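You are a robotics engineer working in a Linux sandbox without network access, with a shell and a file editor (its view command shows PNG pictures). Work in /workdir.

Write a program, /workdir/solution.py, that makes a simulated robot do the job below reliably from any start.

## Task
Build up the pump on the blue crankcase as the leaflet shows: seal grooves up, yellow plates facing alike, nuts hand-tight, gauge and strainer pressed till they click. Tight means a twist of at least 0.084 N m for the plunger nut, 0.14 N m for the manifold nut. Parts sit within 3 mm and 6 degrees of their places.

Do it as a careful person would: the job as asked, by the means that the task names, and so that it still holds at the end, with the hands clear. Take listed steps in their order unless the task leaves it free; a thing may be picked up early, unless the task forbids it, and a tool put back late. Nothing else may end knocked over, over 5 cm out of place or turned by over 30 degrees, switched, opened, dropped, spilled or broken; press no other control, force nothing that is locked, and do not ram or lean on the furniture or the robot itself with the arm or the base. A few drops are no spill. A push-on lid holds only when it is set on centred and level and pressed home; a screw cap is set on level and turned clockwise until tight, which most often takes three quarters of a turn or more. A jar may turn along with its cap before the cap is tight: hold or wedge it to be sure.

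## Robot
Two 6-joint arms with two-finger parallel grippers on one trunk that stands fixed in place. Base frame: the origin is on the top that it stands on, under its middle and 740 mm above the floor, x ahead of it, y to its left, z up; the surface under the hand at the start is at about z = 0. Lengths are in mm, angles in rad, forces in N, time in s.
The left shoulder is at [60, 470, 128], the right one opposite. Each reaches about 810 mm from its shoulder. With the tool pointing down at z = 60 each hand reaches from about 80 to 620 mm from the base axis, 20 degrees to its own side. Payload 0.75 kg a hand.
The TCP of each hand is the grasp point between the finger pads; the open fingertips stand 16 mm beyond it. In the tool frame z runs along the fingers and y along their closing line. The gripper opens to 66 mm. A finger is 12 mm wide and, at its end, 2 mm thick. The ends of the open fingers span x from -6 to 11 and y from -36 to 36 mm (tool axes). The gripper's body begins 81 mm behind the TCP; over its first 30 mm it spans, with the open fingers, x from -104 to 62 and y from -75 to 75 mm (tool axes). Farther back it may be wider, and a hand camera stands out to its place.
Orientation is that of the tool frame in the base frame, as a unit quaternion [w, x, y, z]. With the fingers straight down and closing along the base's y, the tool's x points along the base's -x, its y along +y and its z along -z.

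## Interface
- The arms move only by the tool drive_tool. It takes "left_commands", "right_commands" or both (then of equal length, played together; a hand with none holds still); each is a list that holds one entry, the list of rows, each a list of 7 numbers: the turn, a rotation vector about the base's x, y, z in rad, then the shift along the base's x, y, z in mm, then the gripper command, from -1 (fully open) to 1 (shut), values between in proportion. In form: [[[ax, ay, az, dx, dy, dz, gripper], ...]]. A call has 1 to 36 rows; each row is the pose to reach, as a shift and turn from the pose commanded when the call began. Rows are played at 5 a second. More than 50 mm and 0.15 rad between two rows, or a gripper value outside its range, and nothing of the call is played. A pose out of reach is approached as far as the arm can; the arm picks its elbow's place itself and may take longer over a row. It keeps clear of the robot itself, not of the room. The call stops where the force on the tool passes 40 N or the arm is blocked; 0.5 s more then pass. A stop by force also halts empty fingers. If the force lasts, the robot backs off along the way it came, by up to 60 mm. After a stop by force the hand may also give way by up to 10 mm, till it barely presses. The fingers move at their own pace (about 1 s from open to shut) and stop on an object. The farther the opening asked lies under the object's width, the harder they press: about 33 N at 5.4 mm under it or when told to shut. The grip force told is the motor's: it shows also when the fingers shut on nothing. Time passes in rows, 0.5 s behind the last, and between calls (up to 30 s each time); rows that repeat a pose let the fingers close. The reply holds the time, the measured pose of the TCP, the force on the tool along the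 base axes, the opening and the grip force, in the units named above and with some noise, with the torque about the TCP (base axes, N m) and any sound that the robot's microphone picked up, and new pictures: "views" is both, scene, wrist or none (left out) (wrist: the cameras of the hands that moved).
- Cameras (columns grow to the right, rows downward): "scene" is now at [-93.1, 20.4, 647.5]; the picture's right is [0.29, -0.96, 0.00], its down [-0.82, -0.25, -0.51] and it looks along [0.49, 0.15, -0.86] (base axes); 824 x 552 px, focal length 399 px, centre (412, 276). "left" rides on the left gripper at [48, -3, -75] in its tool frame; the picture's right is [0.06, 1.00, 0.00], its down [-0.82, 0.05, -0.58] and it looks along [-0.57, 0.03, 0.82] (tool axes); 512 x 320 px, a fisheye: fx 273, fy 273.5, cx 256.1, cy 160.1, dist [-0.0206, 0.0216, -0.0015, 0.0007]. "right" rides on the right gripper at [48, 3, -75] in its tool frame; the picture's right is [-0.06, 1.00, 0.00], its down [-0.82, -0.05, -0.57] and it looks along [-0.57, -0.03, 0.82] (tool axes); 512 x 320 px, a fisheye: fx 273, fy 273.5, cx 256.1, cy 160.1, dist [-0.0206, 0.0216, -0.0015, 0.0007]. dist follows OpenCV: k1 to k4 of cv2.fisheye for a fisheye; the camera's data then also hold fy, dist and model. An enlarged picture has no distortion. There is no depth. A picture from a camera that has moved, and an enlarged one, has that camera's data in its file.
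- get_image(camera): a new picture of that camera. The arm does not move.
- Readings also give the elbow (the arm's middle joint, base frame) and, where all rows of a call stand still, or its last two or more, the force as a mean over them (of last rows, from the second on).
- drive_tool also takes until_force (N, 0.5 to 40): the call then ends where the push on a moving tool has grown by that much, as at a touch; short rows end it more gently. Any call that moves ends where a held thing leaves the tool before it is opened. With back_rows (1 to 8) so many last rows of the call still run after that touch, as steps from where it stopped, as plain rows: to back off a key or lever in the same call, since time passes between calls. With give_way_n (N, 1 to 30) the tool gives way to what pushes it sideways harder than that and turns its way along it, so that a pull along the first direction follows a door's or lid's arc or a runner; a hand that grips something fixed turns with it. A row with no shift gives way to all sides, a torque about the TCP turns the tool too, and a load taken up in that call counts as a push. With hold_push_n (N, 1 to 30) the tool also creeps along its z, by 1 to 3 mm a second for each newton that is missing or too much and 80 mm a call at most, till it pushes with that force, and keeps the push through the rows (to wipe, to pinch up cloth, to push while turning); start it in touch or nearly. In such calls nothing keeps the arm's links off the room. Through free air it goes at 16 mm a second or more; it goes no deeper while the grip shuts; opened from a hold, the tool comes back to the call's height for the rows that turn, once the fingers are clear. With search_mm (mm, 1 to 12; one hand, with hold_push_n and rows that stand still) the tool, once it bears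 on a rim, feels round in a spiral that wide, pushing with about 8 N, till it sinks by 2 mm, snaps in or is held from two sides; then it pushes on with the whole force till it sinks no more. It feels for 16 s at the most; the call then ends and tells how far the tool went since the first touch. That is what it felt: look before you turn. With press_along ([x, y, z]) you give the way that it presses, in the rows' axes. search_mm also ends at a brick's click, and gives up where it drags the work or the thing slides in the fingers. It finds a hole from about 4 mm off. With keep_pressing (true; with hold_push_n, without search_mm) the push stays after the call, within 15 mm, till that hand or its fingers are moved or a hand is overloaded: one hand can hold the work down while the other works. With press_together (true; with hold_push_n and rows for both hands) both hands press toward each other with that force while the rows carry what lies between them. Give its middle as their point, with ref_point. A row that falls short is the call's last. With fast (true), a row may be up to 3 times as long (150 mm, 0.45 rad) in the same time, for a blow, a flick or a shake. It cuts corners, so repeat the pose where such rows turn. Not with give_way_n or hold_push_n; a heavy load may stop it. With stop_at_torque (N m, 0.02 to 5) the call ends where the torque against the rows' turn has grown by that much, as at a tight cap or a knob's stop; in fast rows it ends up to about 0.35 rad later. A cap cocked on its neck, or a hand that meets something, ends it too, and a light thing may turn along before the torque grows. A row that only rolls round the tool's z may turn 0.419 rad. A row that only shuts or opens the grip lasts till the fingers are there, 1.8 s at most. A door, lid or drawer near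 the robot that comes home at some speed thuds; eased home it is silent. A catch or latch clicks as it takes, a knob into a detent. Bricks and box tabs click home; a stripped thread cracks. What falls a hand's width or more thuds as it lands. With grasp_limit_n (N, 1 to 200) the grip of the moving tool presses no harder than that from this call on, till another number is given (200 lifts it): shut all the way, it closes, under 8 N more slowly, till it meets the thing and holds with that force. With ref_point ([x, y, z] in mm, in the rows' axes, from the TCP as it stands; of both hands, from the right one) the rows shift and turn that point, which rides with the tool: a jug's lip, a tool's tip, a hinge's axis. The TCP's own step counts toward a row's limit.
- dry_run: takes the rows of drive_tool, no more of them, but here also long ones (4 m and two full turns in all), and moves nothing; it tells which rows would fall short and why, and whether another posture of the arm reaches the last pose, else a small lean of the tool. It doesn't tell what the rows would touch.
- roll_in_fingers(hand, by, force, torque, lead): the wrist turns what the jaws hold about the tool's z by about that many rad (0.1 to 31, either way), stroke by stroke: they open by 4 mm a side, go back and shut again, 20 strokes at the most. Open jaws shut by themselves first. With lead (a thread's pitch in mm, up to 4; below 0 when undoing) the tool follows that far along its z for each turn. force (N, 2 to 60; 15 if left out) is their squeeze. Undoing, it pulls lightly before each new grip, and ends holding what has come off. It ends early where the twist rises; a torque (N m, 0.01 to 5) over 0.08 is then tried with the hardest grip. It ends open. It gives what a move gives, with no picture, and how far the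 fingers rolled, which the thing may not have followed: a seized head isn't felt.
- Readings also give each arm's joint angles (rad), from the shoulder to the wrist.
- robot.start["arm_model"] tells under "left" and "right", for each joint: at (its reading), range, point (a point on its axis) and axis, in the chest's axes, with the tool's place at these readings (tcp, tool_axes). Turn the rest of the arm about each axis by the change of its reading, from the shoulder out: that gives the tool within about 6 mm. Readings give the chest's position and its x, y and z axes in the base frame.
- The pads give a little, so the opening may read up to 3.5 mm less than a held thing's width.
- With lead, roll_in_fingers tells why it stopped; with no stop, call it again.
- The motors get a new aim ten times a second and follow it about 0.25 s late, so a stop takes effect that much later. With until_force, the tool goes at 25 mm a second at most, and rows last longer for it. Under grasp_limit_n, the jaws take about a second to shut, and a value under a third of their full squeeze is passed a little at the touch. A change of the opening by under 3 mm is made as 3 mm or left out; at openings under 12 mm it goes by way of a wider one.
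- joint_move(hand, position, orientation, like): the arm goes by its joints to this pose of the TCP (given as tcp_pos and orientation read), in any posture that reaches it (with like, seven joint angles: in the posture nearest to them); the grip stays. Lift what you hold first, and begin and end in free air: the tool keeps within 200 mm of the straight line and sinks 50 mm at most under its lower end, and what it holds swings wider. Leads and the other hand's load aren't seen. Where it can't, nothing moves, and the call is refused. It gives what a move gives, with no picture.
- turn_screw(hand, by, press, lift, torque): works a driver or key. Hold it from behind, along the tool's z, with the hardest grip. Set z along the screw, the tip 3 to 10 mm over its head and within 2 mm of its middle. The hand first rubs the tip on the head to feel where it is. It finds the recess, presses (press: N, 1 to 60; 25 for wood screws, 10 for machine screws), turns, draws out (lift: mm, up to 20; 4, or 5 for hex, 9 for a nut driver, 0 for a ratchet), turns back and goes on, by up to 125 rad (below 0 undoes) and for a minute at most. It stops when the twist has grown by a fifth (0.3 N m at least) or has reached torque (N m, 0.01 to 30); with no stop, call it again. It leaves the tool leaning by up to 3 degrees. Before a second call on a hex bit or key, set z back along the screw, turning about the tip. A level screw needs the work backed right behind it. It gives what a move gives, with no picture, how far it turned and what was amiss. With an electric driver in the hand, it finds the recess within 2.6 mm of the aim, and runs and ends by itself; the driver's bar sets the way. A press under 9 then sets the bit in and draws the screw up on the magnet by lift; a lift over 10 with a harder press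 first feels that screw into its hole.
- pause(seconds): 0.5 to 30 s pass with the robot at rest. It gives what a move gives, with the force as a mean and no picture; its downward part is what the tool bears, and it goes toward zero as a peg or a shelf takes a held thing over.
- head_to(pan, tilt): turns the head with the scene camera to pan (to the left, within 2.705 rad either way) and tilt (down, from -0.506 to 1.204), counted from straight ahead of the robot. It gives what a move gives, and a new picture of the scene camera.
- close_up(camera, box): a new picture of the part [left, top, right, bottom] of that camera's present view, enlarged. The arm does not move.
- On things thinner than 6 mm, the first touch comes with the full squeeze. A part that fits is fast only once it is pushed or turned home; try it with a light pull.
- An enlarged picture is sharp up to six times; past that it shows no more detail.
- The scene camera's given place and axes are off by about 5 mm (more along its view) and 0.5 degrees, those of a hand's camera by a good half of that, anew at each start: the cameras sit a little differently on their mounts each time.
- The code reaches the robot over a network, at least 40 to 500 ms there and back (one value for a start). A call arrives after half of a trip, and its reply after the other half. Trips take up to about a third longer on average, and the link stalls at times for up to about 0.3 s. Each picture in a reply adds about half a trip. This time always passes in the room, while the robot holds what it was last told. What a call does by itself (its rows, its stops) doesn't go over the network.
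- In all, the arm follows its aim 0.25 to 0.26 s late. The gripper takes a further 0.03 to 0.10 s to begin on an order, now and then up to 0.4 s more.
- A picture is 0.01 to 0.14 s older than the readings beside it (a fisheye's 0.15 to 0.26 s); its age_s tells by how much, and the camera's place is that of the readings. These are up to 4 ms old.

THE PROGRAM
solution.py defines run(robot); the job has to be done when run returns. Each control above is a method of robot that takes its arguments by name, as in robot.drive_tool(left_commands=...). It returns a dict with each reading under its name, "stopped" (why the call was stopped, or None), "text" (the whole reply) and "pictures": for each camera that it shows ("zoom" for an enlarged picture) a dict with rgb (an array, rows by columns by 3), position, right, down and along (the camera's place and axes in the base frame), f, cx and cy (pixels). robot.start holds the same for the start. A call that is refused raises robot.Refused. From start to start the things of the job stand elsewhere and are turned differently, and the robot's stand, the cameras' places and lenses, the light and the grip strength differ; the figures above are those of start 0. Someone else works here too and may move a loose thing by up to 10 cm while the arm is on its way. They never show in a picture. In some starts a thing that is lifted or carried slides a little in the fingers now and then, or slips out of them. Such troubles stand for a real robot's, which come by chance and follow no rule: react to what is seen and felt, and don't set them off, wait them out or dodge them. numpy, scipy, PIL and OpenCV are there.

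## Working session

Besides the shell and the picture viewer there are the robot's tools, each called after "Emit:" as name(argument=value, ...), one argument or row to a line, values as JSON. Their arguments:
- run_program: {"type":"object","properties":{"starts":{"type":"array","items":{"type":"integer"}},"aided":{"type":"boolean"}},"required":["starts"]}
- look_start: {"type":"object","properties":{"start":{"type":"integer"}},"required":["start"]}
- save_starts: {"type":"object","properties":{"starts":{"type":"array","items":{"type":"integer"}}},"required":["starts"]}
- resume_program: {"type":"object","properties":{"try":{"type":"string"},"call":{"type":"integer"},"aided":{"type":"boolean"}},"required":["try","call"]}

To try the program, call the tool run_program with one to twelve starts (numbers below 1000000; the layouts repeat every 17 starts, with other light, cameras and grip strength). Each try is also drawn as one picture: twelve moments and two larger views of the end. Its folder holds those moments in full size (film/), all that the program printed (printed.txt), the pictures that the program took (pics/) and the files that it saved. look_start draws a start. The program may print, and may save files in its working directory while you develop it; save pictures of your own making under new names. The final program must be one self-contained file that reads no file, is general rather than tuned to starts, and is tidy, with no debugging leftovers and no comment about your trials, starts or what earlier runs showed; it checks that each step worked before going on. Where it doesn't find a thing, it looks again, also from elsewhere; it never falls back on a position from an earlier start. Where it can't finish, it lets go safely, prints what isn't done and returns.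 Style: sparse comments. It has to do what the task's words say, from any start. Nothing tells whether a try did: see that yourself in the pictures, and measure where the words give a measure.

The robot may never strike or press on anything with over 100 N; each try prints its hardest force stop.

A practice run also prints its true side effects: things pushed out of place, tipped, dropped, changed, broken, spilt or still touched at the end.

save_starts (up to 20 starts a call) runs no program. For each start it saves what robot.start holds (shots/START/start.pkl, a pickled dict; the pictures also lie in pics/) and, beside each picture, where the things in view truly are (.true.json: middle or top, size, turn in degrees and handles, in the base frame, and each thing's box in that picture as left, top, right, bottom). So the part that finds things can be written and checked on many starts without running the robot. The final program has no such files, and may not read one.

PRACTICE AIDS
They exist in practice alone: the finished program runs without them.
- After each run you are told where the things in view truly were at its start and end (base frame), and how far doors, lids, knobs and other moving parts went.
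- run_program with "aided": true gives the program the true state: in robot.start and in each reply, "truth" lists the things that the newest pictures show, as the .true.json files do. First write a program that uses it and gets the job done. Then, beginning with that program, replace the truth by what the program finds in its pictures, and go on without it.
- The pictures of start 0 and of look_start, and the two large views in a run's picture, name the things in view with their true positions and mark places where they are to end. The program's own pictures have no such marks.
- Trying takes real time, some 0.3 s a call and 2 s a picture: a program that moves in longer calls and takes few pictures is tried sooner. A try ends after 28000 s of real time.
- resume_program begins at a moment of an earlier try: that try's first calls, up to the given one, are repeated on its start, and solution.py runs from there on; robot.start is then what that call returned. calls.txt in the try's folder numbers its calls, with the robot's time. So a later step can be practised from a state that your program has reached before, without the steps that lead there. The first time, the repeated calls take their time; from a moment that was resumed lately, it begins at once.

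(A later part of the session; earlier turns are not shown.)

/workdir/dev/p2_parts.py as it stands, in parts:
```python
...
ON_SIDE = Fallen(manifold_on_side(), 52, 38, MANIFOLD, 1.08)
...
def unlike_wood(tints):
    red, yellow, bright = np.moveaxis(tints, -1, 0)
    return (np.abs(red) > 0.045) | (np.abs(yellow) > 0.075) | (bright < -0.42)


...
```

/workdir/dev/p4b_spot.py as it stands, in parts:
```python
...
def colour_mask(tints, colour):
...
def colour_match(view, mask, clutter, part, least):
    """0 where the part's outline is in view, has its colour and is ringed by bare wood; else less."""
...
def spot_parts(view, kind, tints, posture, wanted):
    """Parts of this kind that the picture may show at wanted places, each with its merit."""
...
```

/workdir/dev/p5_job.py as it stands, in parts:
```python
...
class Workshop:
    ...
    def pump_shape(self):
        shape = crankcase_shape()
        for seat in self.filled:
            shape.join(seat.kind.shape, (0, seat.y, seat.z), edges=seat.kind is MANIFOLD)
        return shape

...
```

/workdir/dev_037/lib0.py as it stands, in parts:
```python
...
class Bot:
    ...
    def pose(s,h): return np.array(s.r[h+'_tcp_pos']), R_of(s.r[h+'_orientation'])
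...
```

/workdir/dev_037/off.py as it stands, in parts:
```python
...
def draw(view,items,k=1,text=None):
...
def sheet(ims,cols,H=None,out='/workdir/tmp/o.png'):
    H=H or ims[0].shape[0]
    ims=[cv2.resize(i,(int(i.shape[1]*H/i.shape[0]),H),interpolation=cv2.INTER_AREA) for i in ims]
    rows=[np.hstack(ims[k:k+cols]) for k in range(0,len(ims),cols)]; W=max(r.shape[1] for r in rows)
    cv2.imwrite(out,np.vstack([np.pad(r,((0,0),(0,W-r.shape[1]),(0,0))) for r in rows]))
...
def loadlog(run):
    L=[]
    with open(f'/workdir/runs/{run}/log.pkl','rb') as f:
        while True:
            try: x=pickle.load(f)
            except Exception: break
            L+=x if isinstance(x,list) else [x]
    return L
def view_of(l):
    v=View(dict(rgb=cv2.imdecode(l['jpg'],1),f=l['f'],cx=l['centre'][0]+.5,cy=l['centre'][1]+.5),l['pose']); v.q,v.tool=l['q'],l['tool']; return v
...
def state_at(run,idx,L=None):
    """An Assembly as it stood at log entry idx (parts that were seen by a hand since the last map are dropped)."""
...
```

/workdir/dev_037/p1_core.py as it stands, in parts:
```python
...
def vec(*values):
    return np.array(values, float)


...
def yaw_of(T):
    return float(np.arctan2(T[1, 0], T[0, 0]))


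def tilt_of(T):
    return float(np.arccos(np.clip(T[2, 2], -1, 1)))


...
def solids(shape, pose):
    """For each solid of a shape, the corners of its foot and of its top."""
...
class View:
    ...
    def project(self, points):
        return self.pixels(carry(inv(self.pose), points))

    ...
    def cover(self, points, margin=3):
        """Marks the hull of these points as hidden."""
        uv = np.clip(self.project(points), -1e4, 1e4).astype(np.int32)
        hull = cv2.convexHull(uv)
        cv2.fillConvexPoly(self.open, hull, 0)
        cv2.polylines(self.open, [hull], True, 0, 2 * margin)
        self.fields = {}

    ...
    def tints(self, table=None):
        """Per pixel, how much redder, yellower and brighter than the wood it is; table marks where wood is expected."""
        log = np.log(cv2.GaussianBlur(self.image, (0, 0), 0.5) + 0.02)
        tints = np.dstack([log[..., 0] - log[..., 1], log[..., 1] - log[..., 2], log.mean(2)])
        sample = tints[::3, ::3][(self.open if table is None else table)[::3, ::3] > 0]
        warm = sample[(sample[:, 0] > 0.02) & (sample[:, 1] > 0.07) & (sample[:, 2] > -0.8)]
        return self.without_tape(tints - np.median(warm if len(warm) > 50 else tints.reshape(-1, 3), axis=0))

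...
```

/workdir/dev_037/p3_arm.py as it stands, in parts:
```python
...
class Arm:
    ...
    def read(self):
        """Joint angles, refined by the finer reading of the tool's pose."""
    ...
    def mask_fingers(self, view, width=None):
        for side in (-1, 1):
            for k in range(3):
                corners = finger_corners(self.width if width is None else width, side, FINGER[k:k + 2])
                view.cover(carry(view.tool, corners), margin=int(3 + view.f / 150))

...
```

View /workdir/tmp/o.png

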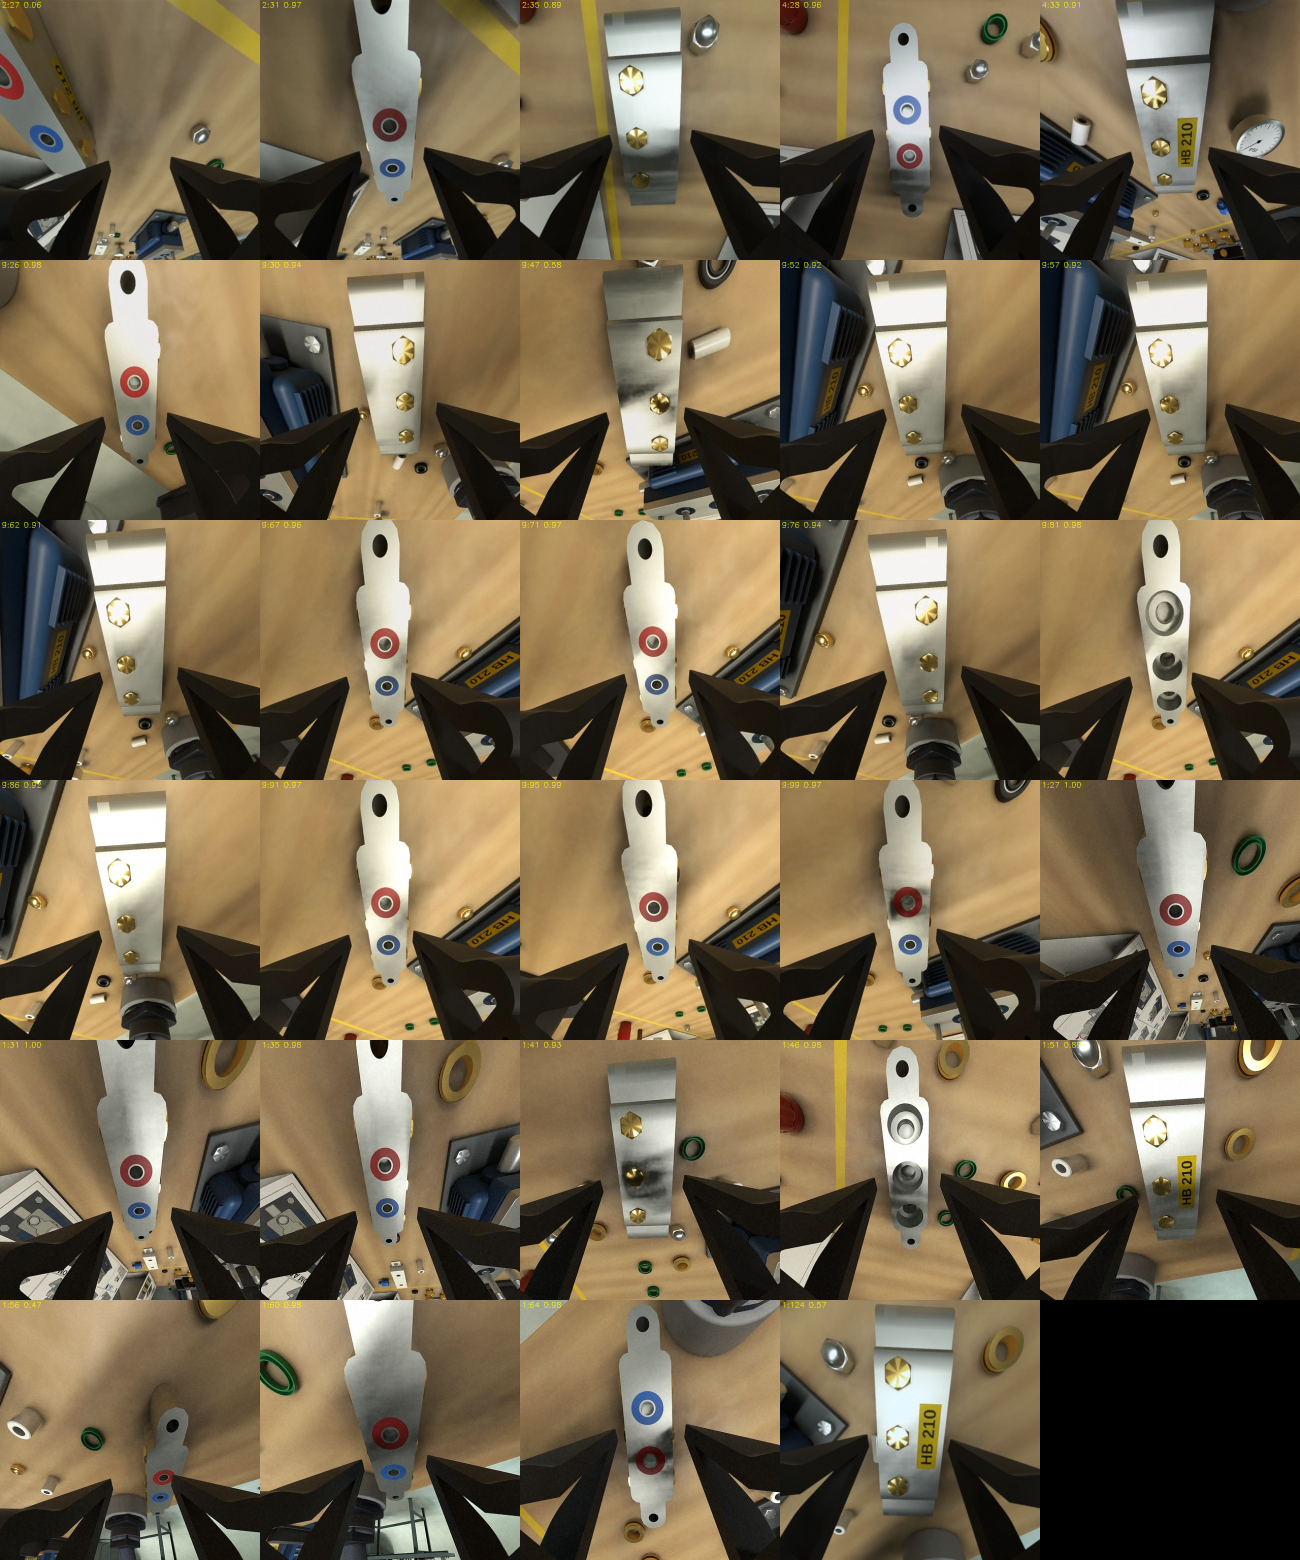

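```bash
cd /workdir; cat > tmp/m6.py <<'EOF'
exec(open('/workdir/dev/off.py').read())
ims=[]
for run,idx,at in (('038_start2',37,(166,-168)),('038_start4',35,(159,-75)),('038_start1',67,(171,-106)),('038_start9',33,(142,-70))):
    L=loadlog(run); n=0
    for i,l in enumerate(L):
        if i>=idx and l['tag']=='note':
            v=view_of(l); u=v.project(vec(*at,25)); 
            if 60<u[0]<v.rgb.shape[1]-60 and 60<u[1]<v.rgb.shape[0]-60:
                ims.append(draw(v,[],1,run[9:]+':%d'%i)); n+=1
                if n==2: break
sheet(ims,3,400)
EOF
python tmp/m6.py; sed -n 43,60p runs/038_start2/say.txt | cut -c1-200; grep -n -A14 "157.1  -97.9   22.93" runs/038_start9/say.txt | grep -E "held|lower|settled|shut|TEXT" | cut -c1-200 | head -50; grep -B8 -A3 STOPPED runs/038_start7/say.txt | cut -c1-420
```

```text
      #34 see
  see pump manifold [ 418.59 -325.09    0.71] moved [-0.09  0.51  0.02] 0.875
      #35 see
  see pump manifold [ 418.56 -325.33    0.76] moved [-0.03 -0.24  0.05] 0.892
    settled 0 [ 1.16 -0.99 -0.12 -1.02 -6.41 -0.98]
    settled 0 [ 0.29  0.07 -0.48  1.54  3.09 -0.25]
  shut 51.8 31.2 [ 1.58  0.67 -0.51] 202.0
      #36 held
  held [-3.69 -0.06 43.89] change [ 0.06  0.51 -1.19 -0.02 -0.11 -0.04] 0.83 51.8
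    settled 1 [ -0.46  -0.12  -0.49  -2.76   3.67 -11.19]
    lower [-0.15 -0.49 -5.28] [1.3, -3.7, -0.5]
    lower [-0.93  0.21 -3.08] [-0.8, -4.3, 3.1]
    lower [-1.4  -0.77 -2.88] [-0.5, -5.4, 5.1]
    lower [-2.06 -2.09 -3.28] [1.8, -6.8, 8.6]
    lower [-2.43 -2.9  -3.22] [-1.3, -9.5, 11.8]
      #65 wide
SEARCH [ 165.63 -167.93    0.  ] [] [] lacking 1 476.8
TROUBLE no pump manifold was found 476.8 [wall 376 cpu 104]
59-    settled 3 [-0.22  0.76 -1.49 -2.57 -3.84  3.76]
60-    settled 2 [ 0.12  0.48  0.   -6.71  7.03 -2.04]
61-  shut 52.0 32.8 [-0.09 -0.09  0.44] 344.2
62-      #49 held
63-  held [-2.11 -0.21 45.67] change [-0.17 -5.63 -2.65 -7.63 -0.31 -0.98] 0.845 51.9
64-    settled 0 [-0.69  1.5  -1.37  4.53 -4.74  2.44]
65-    lower [-0.12  0.31 -5.97] [0.4, -2.1, 0.5]
66-    lower [-0.82 -0.28 -4.48] [0.5, -1.4, 0.9]
67-    lower [-0.26 -1.12 -3.29] [-0.5, -3.4, 2.1]
68-    lower [-0.53 -0.92 -3.38] [0.4, -0.8, -10.1]
78-    settled 0 [-0.44  0.94 -0.99  2.26 -3.11  2.63]
79-    settled 3 [-0.54 -0.14  0.13 -5.97 -1.41 -1.75]
80-  shut 51.8 33.2 [ 0.28 -0.69 -0.13] 424.6
81-      #54 held
82-  held [ 6.05 -0.11 43.49] change [ 0.11 -2.8  -0.63 -0.26 -0.15  0.16] 0.808 51.8
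83-    settled 0 [ 0.31 -0.5  -1.4  -1.79 -1.27 -7.06]
84-    lower [-0.27  0.51 -6.73] [0.6, -1.3, -0.7]
85-    lower [-0.11  0.16 -5.75] [-0.3, -0.4, -0.1]
86-    lower [-0.1   0.18 -4.55] [-0.3, -1.3, 0.7]
87-    lower [-0.47  0.24 -3.58] [-0.1, -0.4, -0.2]
98-    settled 0 [-0.85  0.35 -1.82  1.34 -0.15  4.58]
99-    settled 1 [ 0.15 -0.07 -0.59 -2.63 -4.32 -8.06]
100-  shut 51.8 33.2 [ 0.05 -0.88 -0.38] 484.8
101-      #59 held
102-  held [ 5.01 -0.16 44.2 ] change [ 0.17 -1.41 -0.62 -0.04 -0.06  0.31] 0.831 51.8
103-    settled 0 [-1.15  0.5  -0.95  5.4   2.39 -5.78]
104-    lower [-1.05 -0.61 -4.75] [1.1, -2.4, -1.9]
105-    lower [-0.48 -0.85 -3.25] [0.1, -3.4, -0.2]
106-    lower [-0.46 -1.79 -3.27] [-1.5, -4.6, 2.7]
107-    lower [-0.56 -2.99 -3.41] [0.6, -4.8, 4.6]
116-    settled 1 [ 0.49  0.69  1.99 -4.33 -7.06  2.94]
117-    settled 1 [ -0.39   0.95   0.05 -11.85   5.59  -5.44]
118-  shut 51.8 32.8 [-0.59  1.72  0.08] 543.5
119-      #64 held
120-  held [ 2.41  0.14 43.54] change [-0.13  0.09 -0.58  0.11 -0.33 -0.16] 0.81 51.8
121-    settled 0 [-0.4  -0.71 -1.    2.53 -2.22 -5.31]
122-    lower [-0.54  0.03 -5.82] [0.3, 0.8, 0.0]
123-    lower [-1.69  0.91 -3.6 ] [0.9, 1.1, 0.5]
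124-    lower [-1.86  0.42 -3.4 ] [1.0, -1.6, 2.4]
125-    lower [-2.18 -0.24 -3.37] [1.7, -4.5, 5.5]
172-    settled 0 [-1.02 -0.13 -1.81  2.8  -3.12  3.48]
173-    settled 1 [ 0.32 -0.84  0.51 -6.53 -6.45 -0.29]
174-  shut 51.8 33.2 [ 0.45 -0.63  0.99] 705.9
175-      #78 held
176-  held [ 4.75  0.13 42.36] change [-0.13 -0.35  0.12  0.36  0.15 -0.09] 0.816 51.8
177-    settled 1 [ 0.57 -0.52 -0.4  -1.09  0.94 -5.4 ]
178-    lower [ 0.39 -0.69 -4.96] [-2.2, 1.2, 0.3]
179-    lower [-0.61 -0.32 -3.52] [-0.5, 0.4, -0.2]
180-    lower [-0.85 -0.31 -3.45] [1.3, -4.0, 4.3]
181-    lower [-1.1  -1.16 -3.36] [-1.1, -4.0, 5.8]
      #46 held
  held [ 2.96 -0.12 56.4 ] change [-0.13 -1.12  1.35 -0.19 -0.14 -0.05] 0.977 37.8
    settled 0 [  0.6    1.11  -1.3    8.45 -10.4    4.45]
    lower [-0.79 -0.38 -5.04] [2.1, 3.6, -4.9]
    lower [-0.79 -0.47 -3.18] [-0.5, 1.4, -1.1]
    lower [-0.82 -0.46 -2.9 ] [-0.2, -2.5, -0.1]
    lower [-0.13 -0.65 -2.45] [-0.8, -1.7, 1.8]
    lower [-0.14 -0.81 -2.54] [-0.3, -1.1, 5.7]
  STOPPED 154 drive_tool stopped in row 10 (right hand): the force on the tool passed its limit at 40 N (the readings are from after the stop); the commanded pose is now the measured one
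  TEXT 154 drive_tool ['the right wrist leant on something, up to 46 N', 'hardest press of base, trunk or arm so far: 46 N']
  TEXT 155 drive_tool ['the right wrist leant on something, up to 14 N', 'hardest press of base, trunk or arm so far: 46 N']
  TEXT 156 drive_tool ['hardest press of base, trunk or arm so far: 46 N']
--
    lower [ 0.38 -1.23 -2.35] [-1.6, -5.0, 4.1]
  TEXT 203 drive_tool ['hardest press of base, trunk or arm so far: 46 N']
    lower [ 0.43 -0.42 -2.75] [-1.4, -4.2, -4.1]
  TEXT 204 drive_tool ['hardest press of base, trunk or arm so far: 46 N']
    lower [ 0.4  -0.38 -2.65] [0.1, 0.7, 3.6]
  TEXT 205 drive_tool ['hardest press of base, trunk or arm so far: 46 N']
    lower [ 0.37 -0.46 -2.73] [-1.6, -5.6, 5.5]
  TEXT 206 drive_tool ['hardest press of base, trunk or arm so far: 46 N']
  STOPPED 207 drive_tool stopped in row 9 (right hand): the force on the tool passed its limit at 40 N (the readings are from after the stop); the commanded pose is now the measured one
  TEXT 207 drive_tool ['the right wrist leant on something, up to 46 N', 'hardest press of base, trunk or arm so far: 46 N']
  TEXT 208 drive_tool ['the right wrist leant on something, up to 20 N', 'hardest press of base, trunk or arm so far: 46 N']
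  TEXT 209 drive_tool ['hardest press of base, trunk or arm so far: 46 N']
```

View /workdir/tmp/o.png

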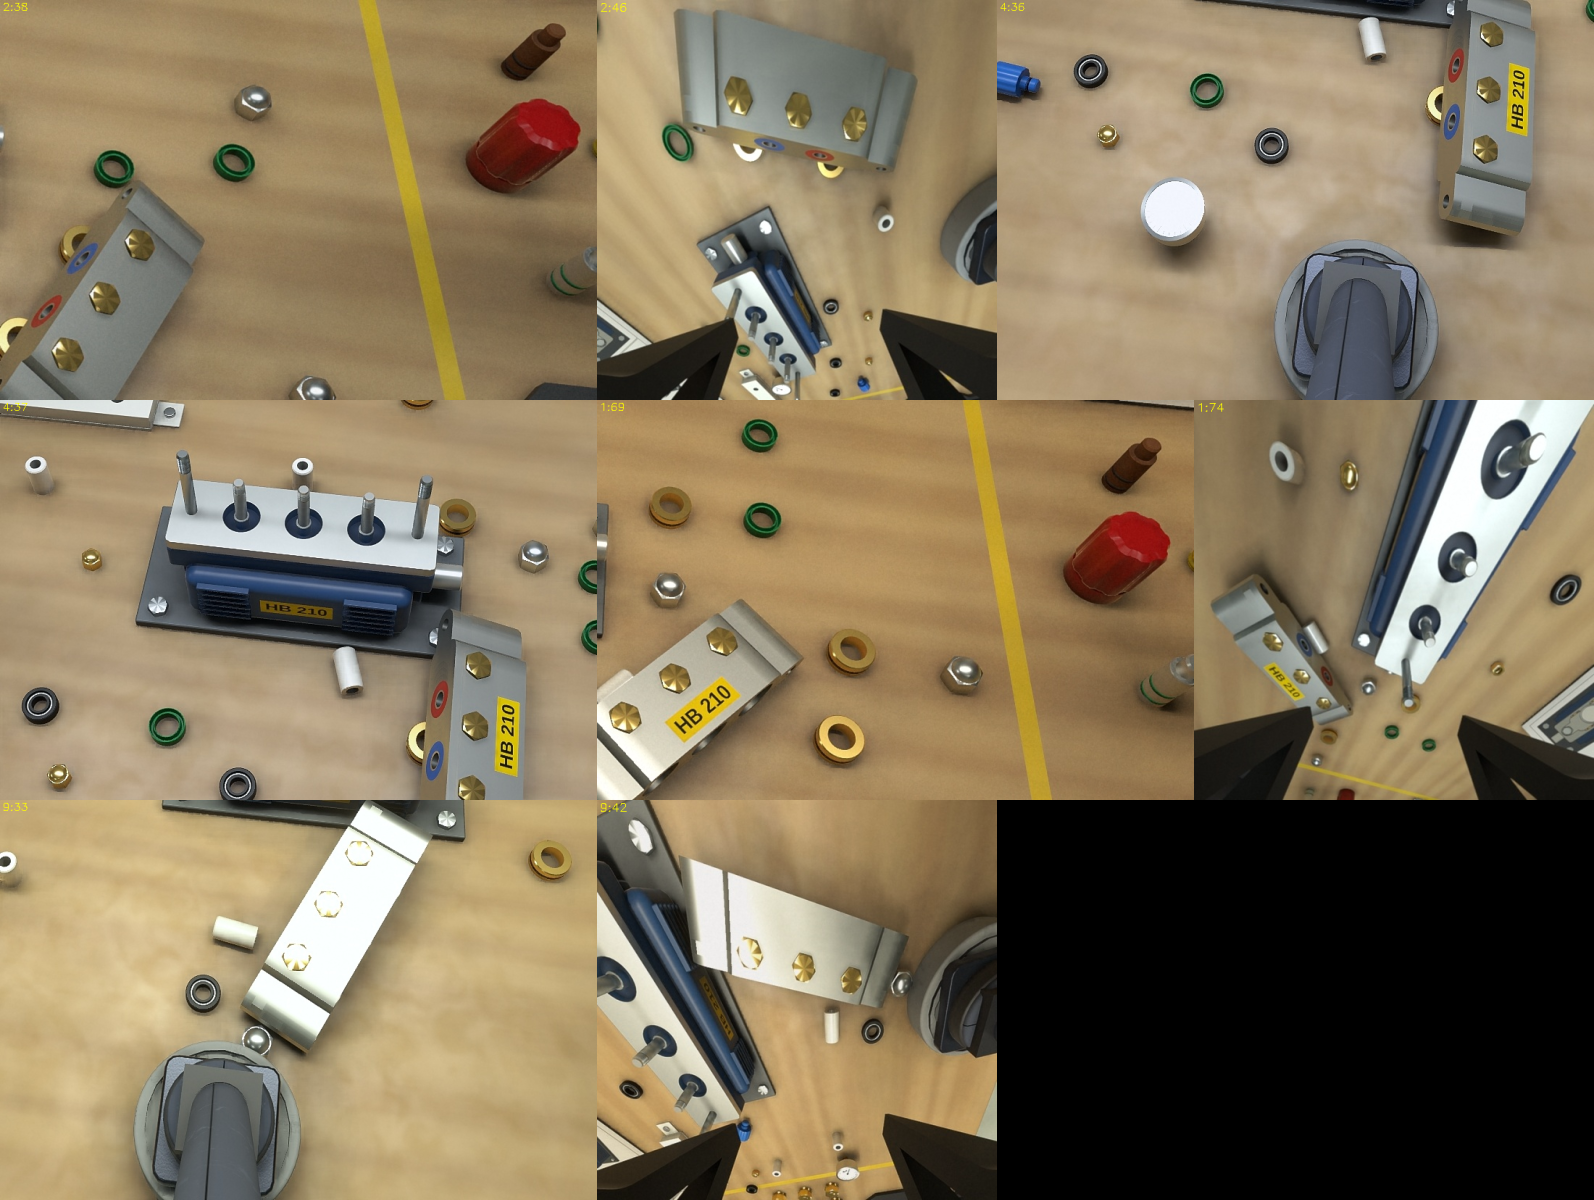

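```bash
cd /workdir; cat > tmp/m7.py <<'EOF'
exec(open('/workdir/dev/off.py').read())
ims=[]
for run,idx,at in (('038_start2',37,(166,-168)),('038_start4',35,(159,-75)),('038_start1',67,(171,-106)),('038_start9',33,(142,-70))):
    L=loadlog(run); n=0; job=state_at(run,idx,L)
    for i,l in enumerate(L[:idx+28]):
        if i>=idx and l['tag']=='note':
            v=view_of(l); u=v.project(vec(*at,25)); 
            if 20<u[0]<v.rgb.shape[1]-20 and 20<u[1]<v.rgb.shape[0]-20:
                if v.tool is not None: job.arms[0].mask_fingers(v,66)
                for c in solids(job.pump_shape(), job.bench.pump): v.cover(c,1)
                t=v.tints(); t0=time.time()
                P=sorted(spot_parts(v,ON_SIDE,t,1,job.in_area),key=lambda p:-p.merit)
                mask,cl=np.float32(colour_mask(t,'steel')),np.float32(unlike_wood(t))
                print(run,i,'%.1fs'%(time.time()-t0),[(*p.pose[:3,3].round().tolist(),round(yaw_of(p.pose),2),round(tilt_of(p.pose),2),round(float(p.merit),2),round(float(colour_match(v,mask,cl,p,.33)),2)) for p in P[:3]],flush=True)
                ims.append(draw(v,[(ON_SIDE.shape,p.pose,(0,0,255)) for p in P[:1]],1,run[9:]+':%d'%i)); n+=1
                if n==4: break
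sheet(ims,4,330)
EOF
OMP_NUM_THREADS=1 python tmp/m7.py
```

```text
038_start2 37 1.7s [(167.0, -175.0, 0.0, 1.02, 0.0, 0.33, -0.17), (132.0, -153.0, 0.0, 1.02, 0.0, 0.3, -0.14), (130.0, -152.0, 0.0, 0.87, 0.0, -0.0, -0.25)]
038_start2 38 2.1s [(168.0, -175.0, 0.0, 1.02, 0.0, 0.35, -0.19), (164.0, -173.0, -0.0, 0.63, 0.0, -0.04, -0.26), (213.0, -181.0, 0.0, 1.47, 0.0, -0.04, -0.27)]
038_start2 39 1.8s [(167.0, -175.0, 0.0, 1.02, 0.0, 0.35, -0.22), (129.0, -152.0, -0.0, 0.86, 0.0, 0.09, -0.14), (175.0, -165.0, -0.0, 1.31, 0.0, 0.06, -0.2)]
038_start2 40 1.3s [(168.0, -175.0, 0.0, 1.02, 0.0, 0.3, -0.51), (167.0, -175.0, 0.0, 1.02, 0.0, 0.29, -0.51), (168.0, -175.0, 0.0, 1.02, 0.0, 0.28, -0.51)]
038_start4 36 1.6s [(173.0, -80.0, 0.0, 1.55, 0.0, 0.37, -0.12), (173.0, -65.0, 0.0, 1.21, 0.0, 0.12, -0.23), (172.0, -67.0, -0.0, -1.4, 0.0, 0.04, -0.24)]
038_start4 37 1.2s [(173.0, -80.0, -0.0, 1.55, 0.0, 0.29, -0.26), (216.0, -80.0, -0.0, 1.57, 0.0, 0.29, -0.13), (173.0, -80.0, 0.0, 1.55, 0.0, 0.29, -0.25)]
038_start4 38 1.5s [(130.0, -78.0, -0.0, 1.54, 0.0, 0.19, -0.13), (130.0, -78.0, -0.0, 1.54, 0.0, 0.19, -0.13), (124.0, -74.0, -0.0, 1.55, 0.0, 0.12, -0.16)]
038_start4 39 1.2s [(173.0, -79.0, 0.0, 1.56, 0.0, 0.37, -0.11), (173.0, -79.0, 0.0, 1.56, 0.0, 0.37, -0.11), (173.0, -79.0, 0.0, 1.56, 0.0, 0.36, -0.11)]
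038_start1 69 1.9s [(174.0, -113.0, 0.0, 0.78, 0.0, 0.43, -0.25), (199.0, -136.0, 0.0, 0.36, 0.0, 0.07, -0.21), (216.0, -140.0, -0.0, 2.34, 0.0, 0.05, -0.18)]
038_start1 71 1.8s [(76.0, -377.0, -0.0, 1.56, 0.0, 0.02, -0.19), (98.0, -396.0, 0.0, 0.78, 0.0, -0.04, -0.25), (98.0, -396.0, 0.0, 0.78, 0.0, -0.04, -0.25)]
038_start1 74 1.4s [(170.0, -116.0, 0.0, 0.88, 0.0, 0.32, -0.2), (170.0, -115.0, 0.0, 0.88, 0.0, 0.31, -0.19), (516.0, -37.0, -0.0, 1.48, 0.0, -0.06, -0.23)]
038_start1 79 1.4s [(173.0, -113.0, 0.0, 0.81, 0.0, 0.33, -0.18), (184.0, -98.0, 0.0, -2.08, 0.0, -0.06, -0.3), (2.0, -11.0, -0.0, 1.99, 0.0, -0.19, -0.37)]
038_start9 33 1.6s [(142.0, -70.0, 0.0, 1.1, 0.0, 0.57, -0.06), (143.0, -69.0, 0.0, 1.13, 0.0, 0.25, -0.13), (11.0, -35.0, 0.0, 3.14, 0.0, -0.1, -0.28)]
038_start9 34 1.4s [(181.0, -89.0, 0.0, 1.08, 0.0, 0.41, -0.21), (408.0, 138.0, -0.0, -3.14, 0.0, 0.18, -0.2), (408.0, 138.0, -0.0, -3.14, 0.0, 0.18, -0.2)]
038_start9 42 1.4s [(141.0, -69.0, 1.0, 1.12, 0.0, 0.28, -0.38), (140.0, -68.0, 0.0, 1.13, 0.0, 0.2, -0.37), (11.0, -6.0, 0.0, 0.14, 0.0, 0.03, -0.25)]
038_start9 45 1.4s [(552.0, 223.0, -0.0, -1.39, 0.0, 0.34, -0.21), (552.0, 220.0, 0.0, 1.68, 0.0, 0.17, -0.2), (465.0, 209.0, -0.0, 1.72, 0.0, -0.0, -0.22)]
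```

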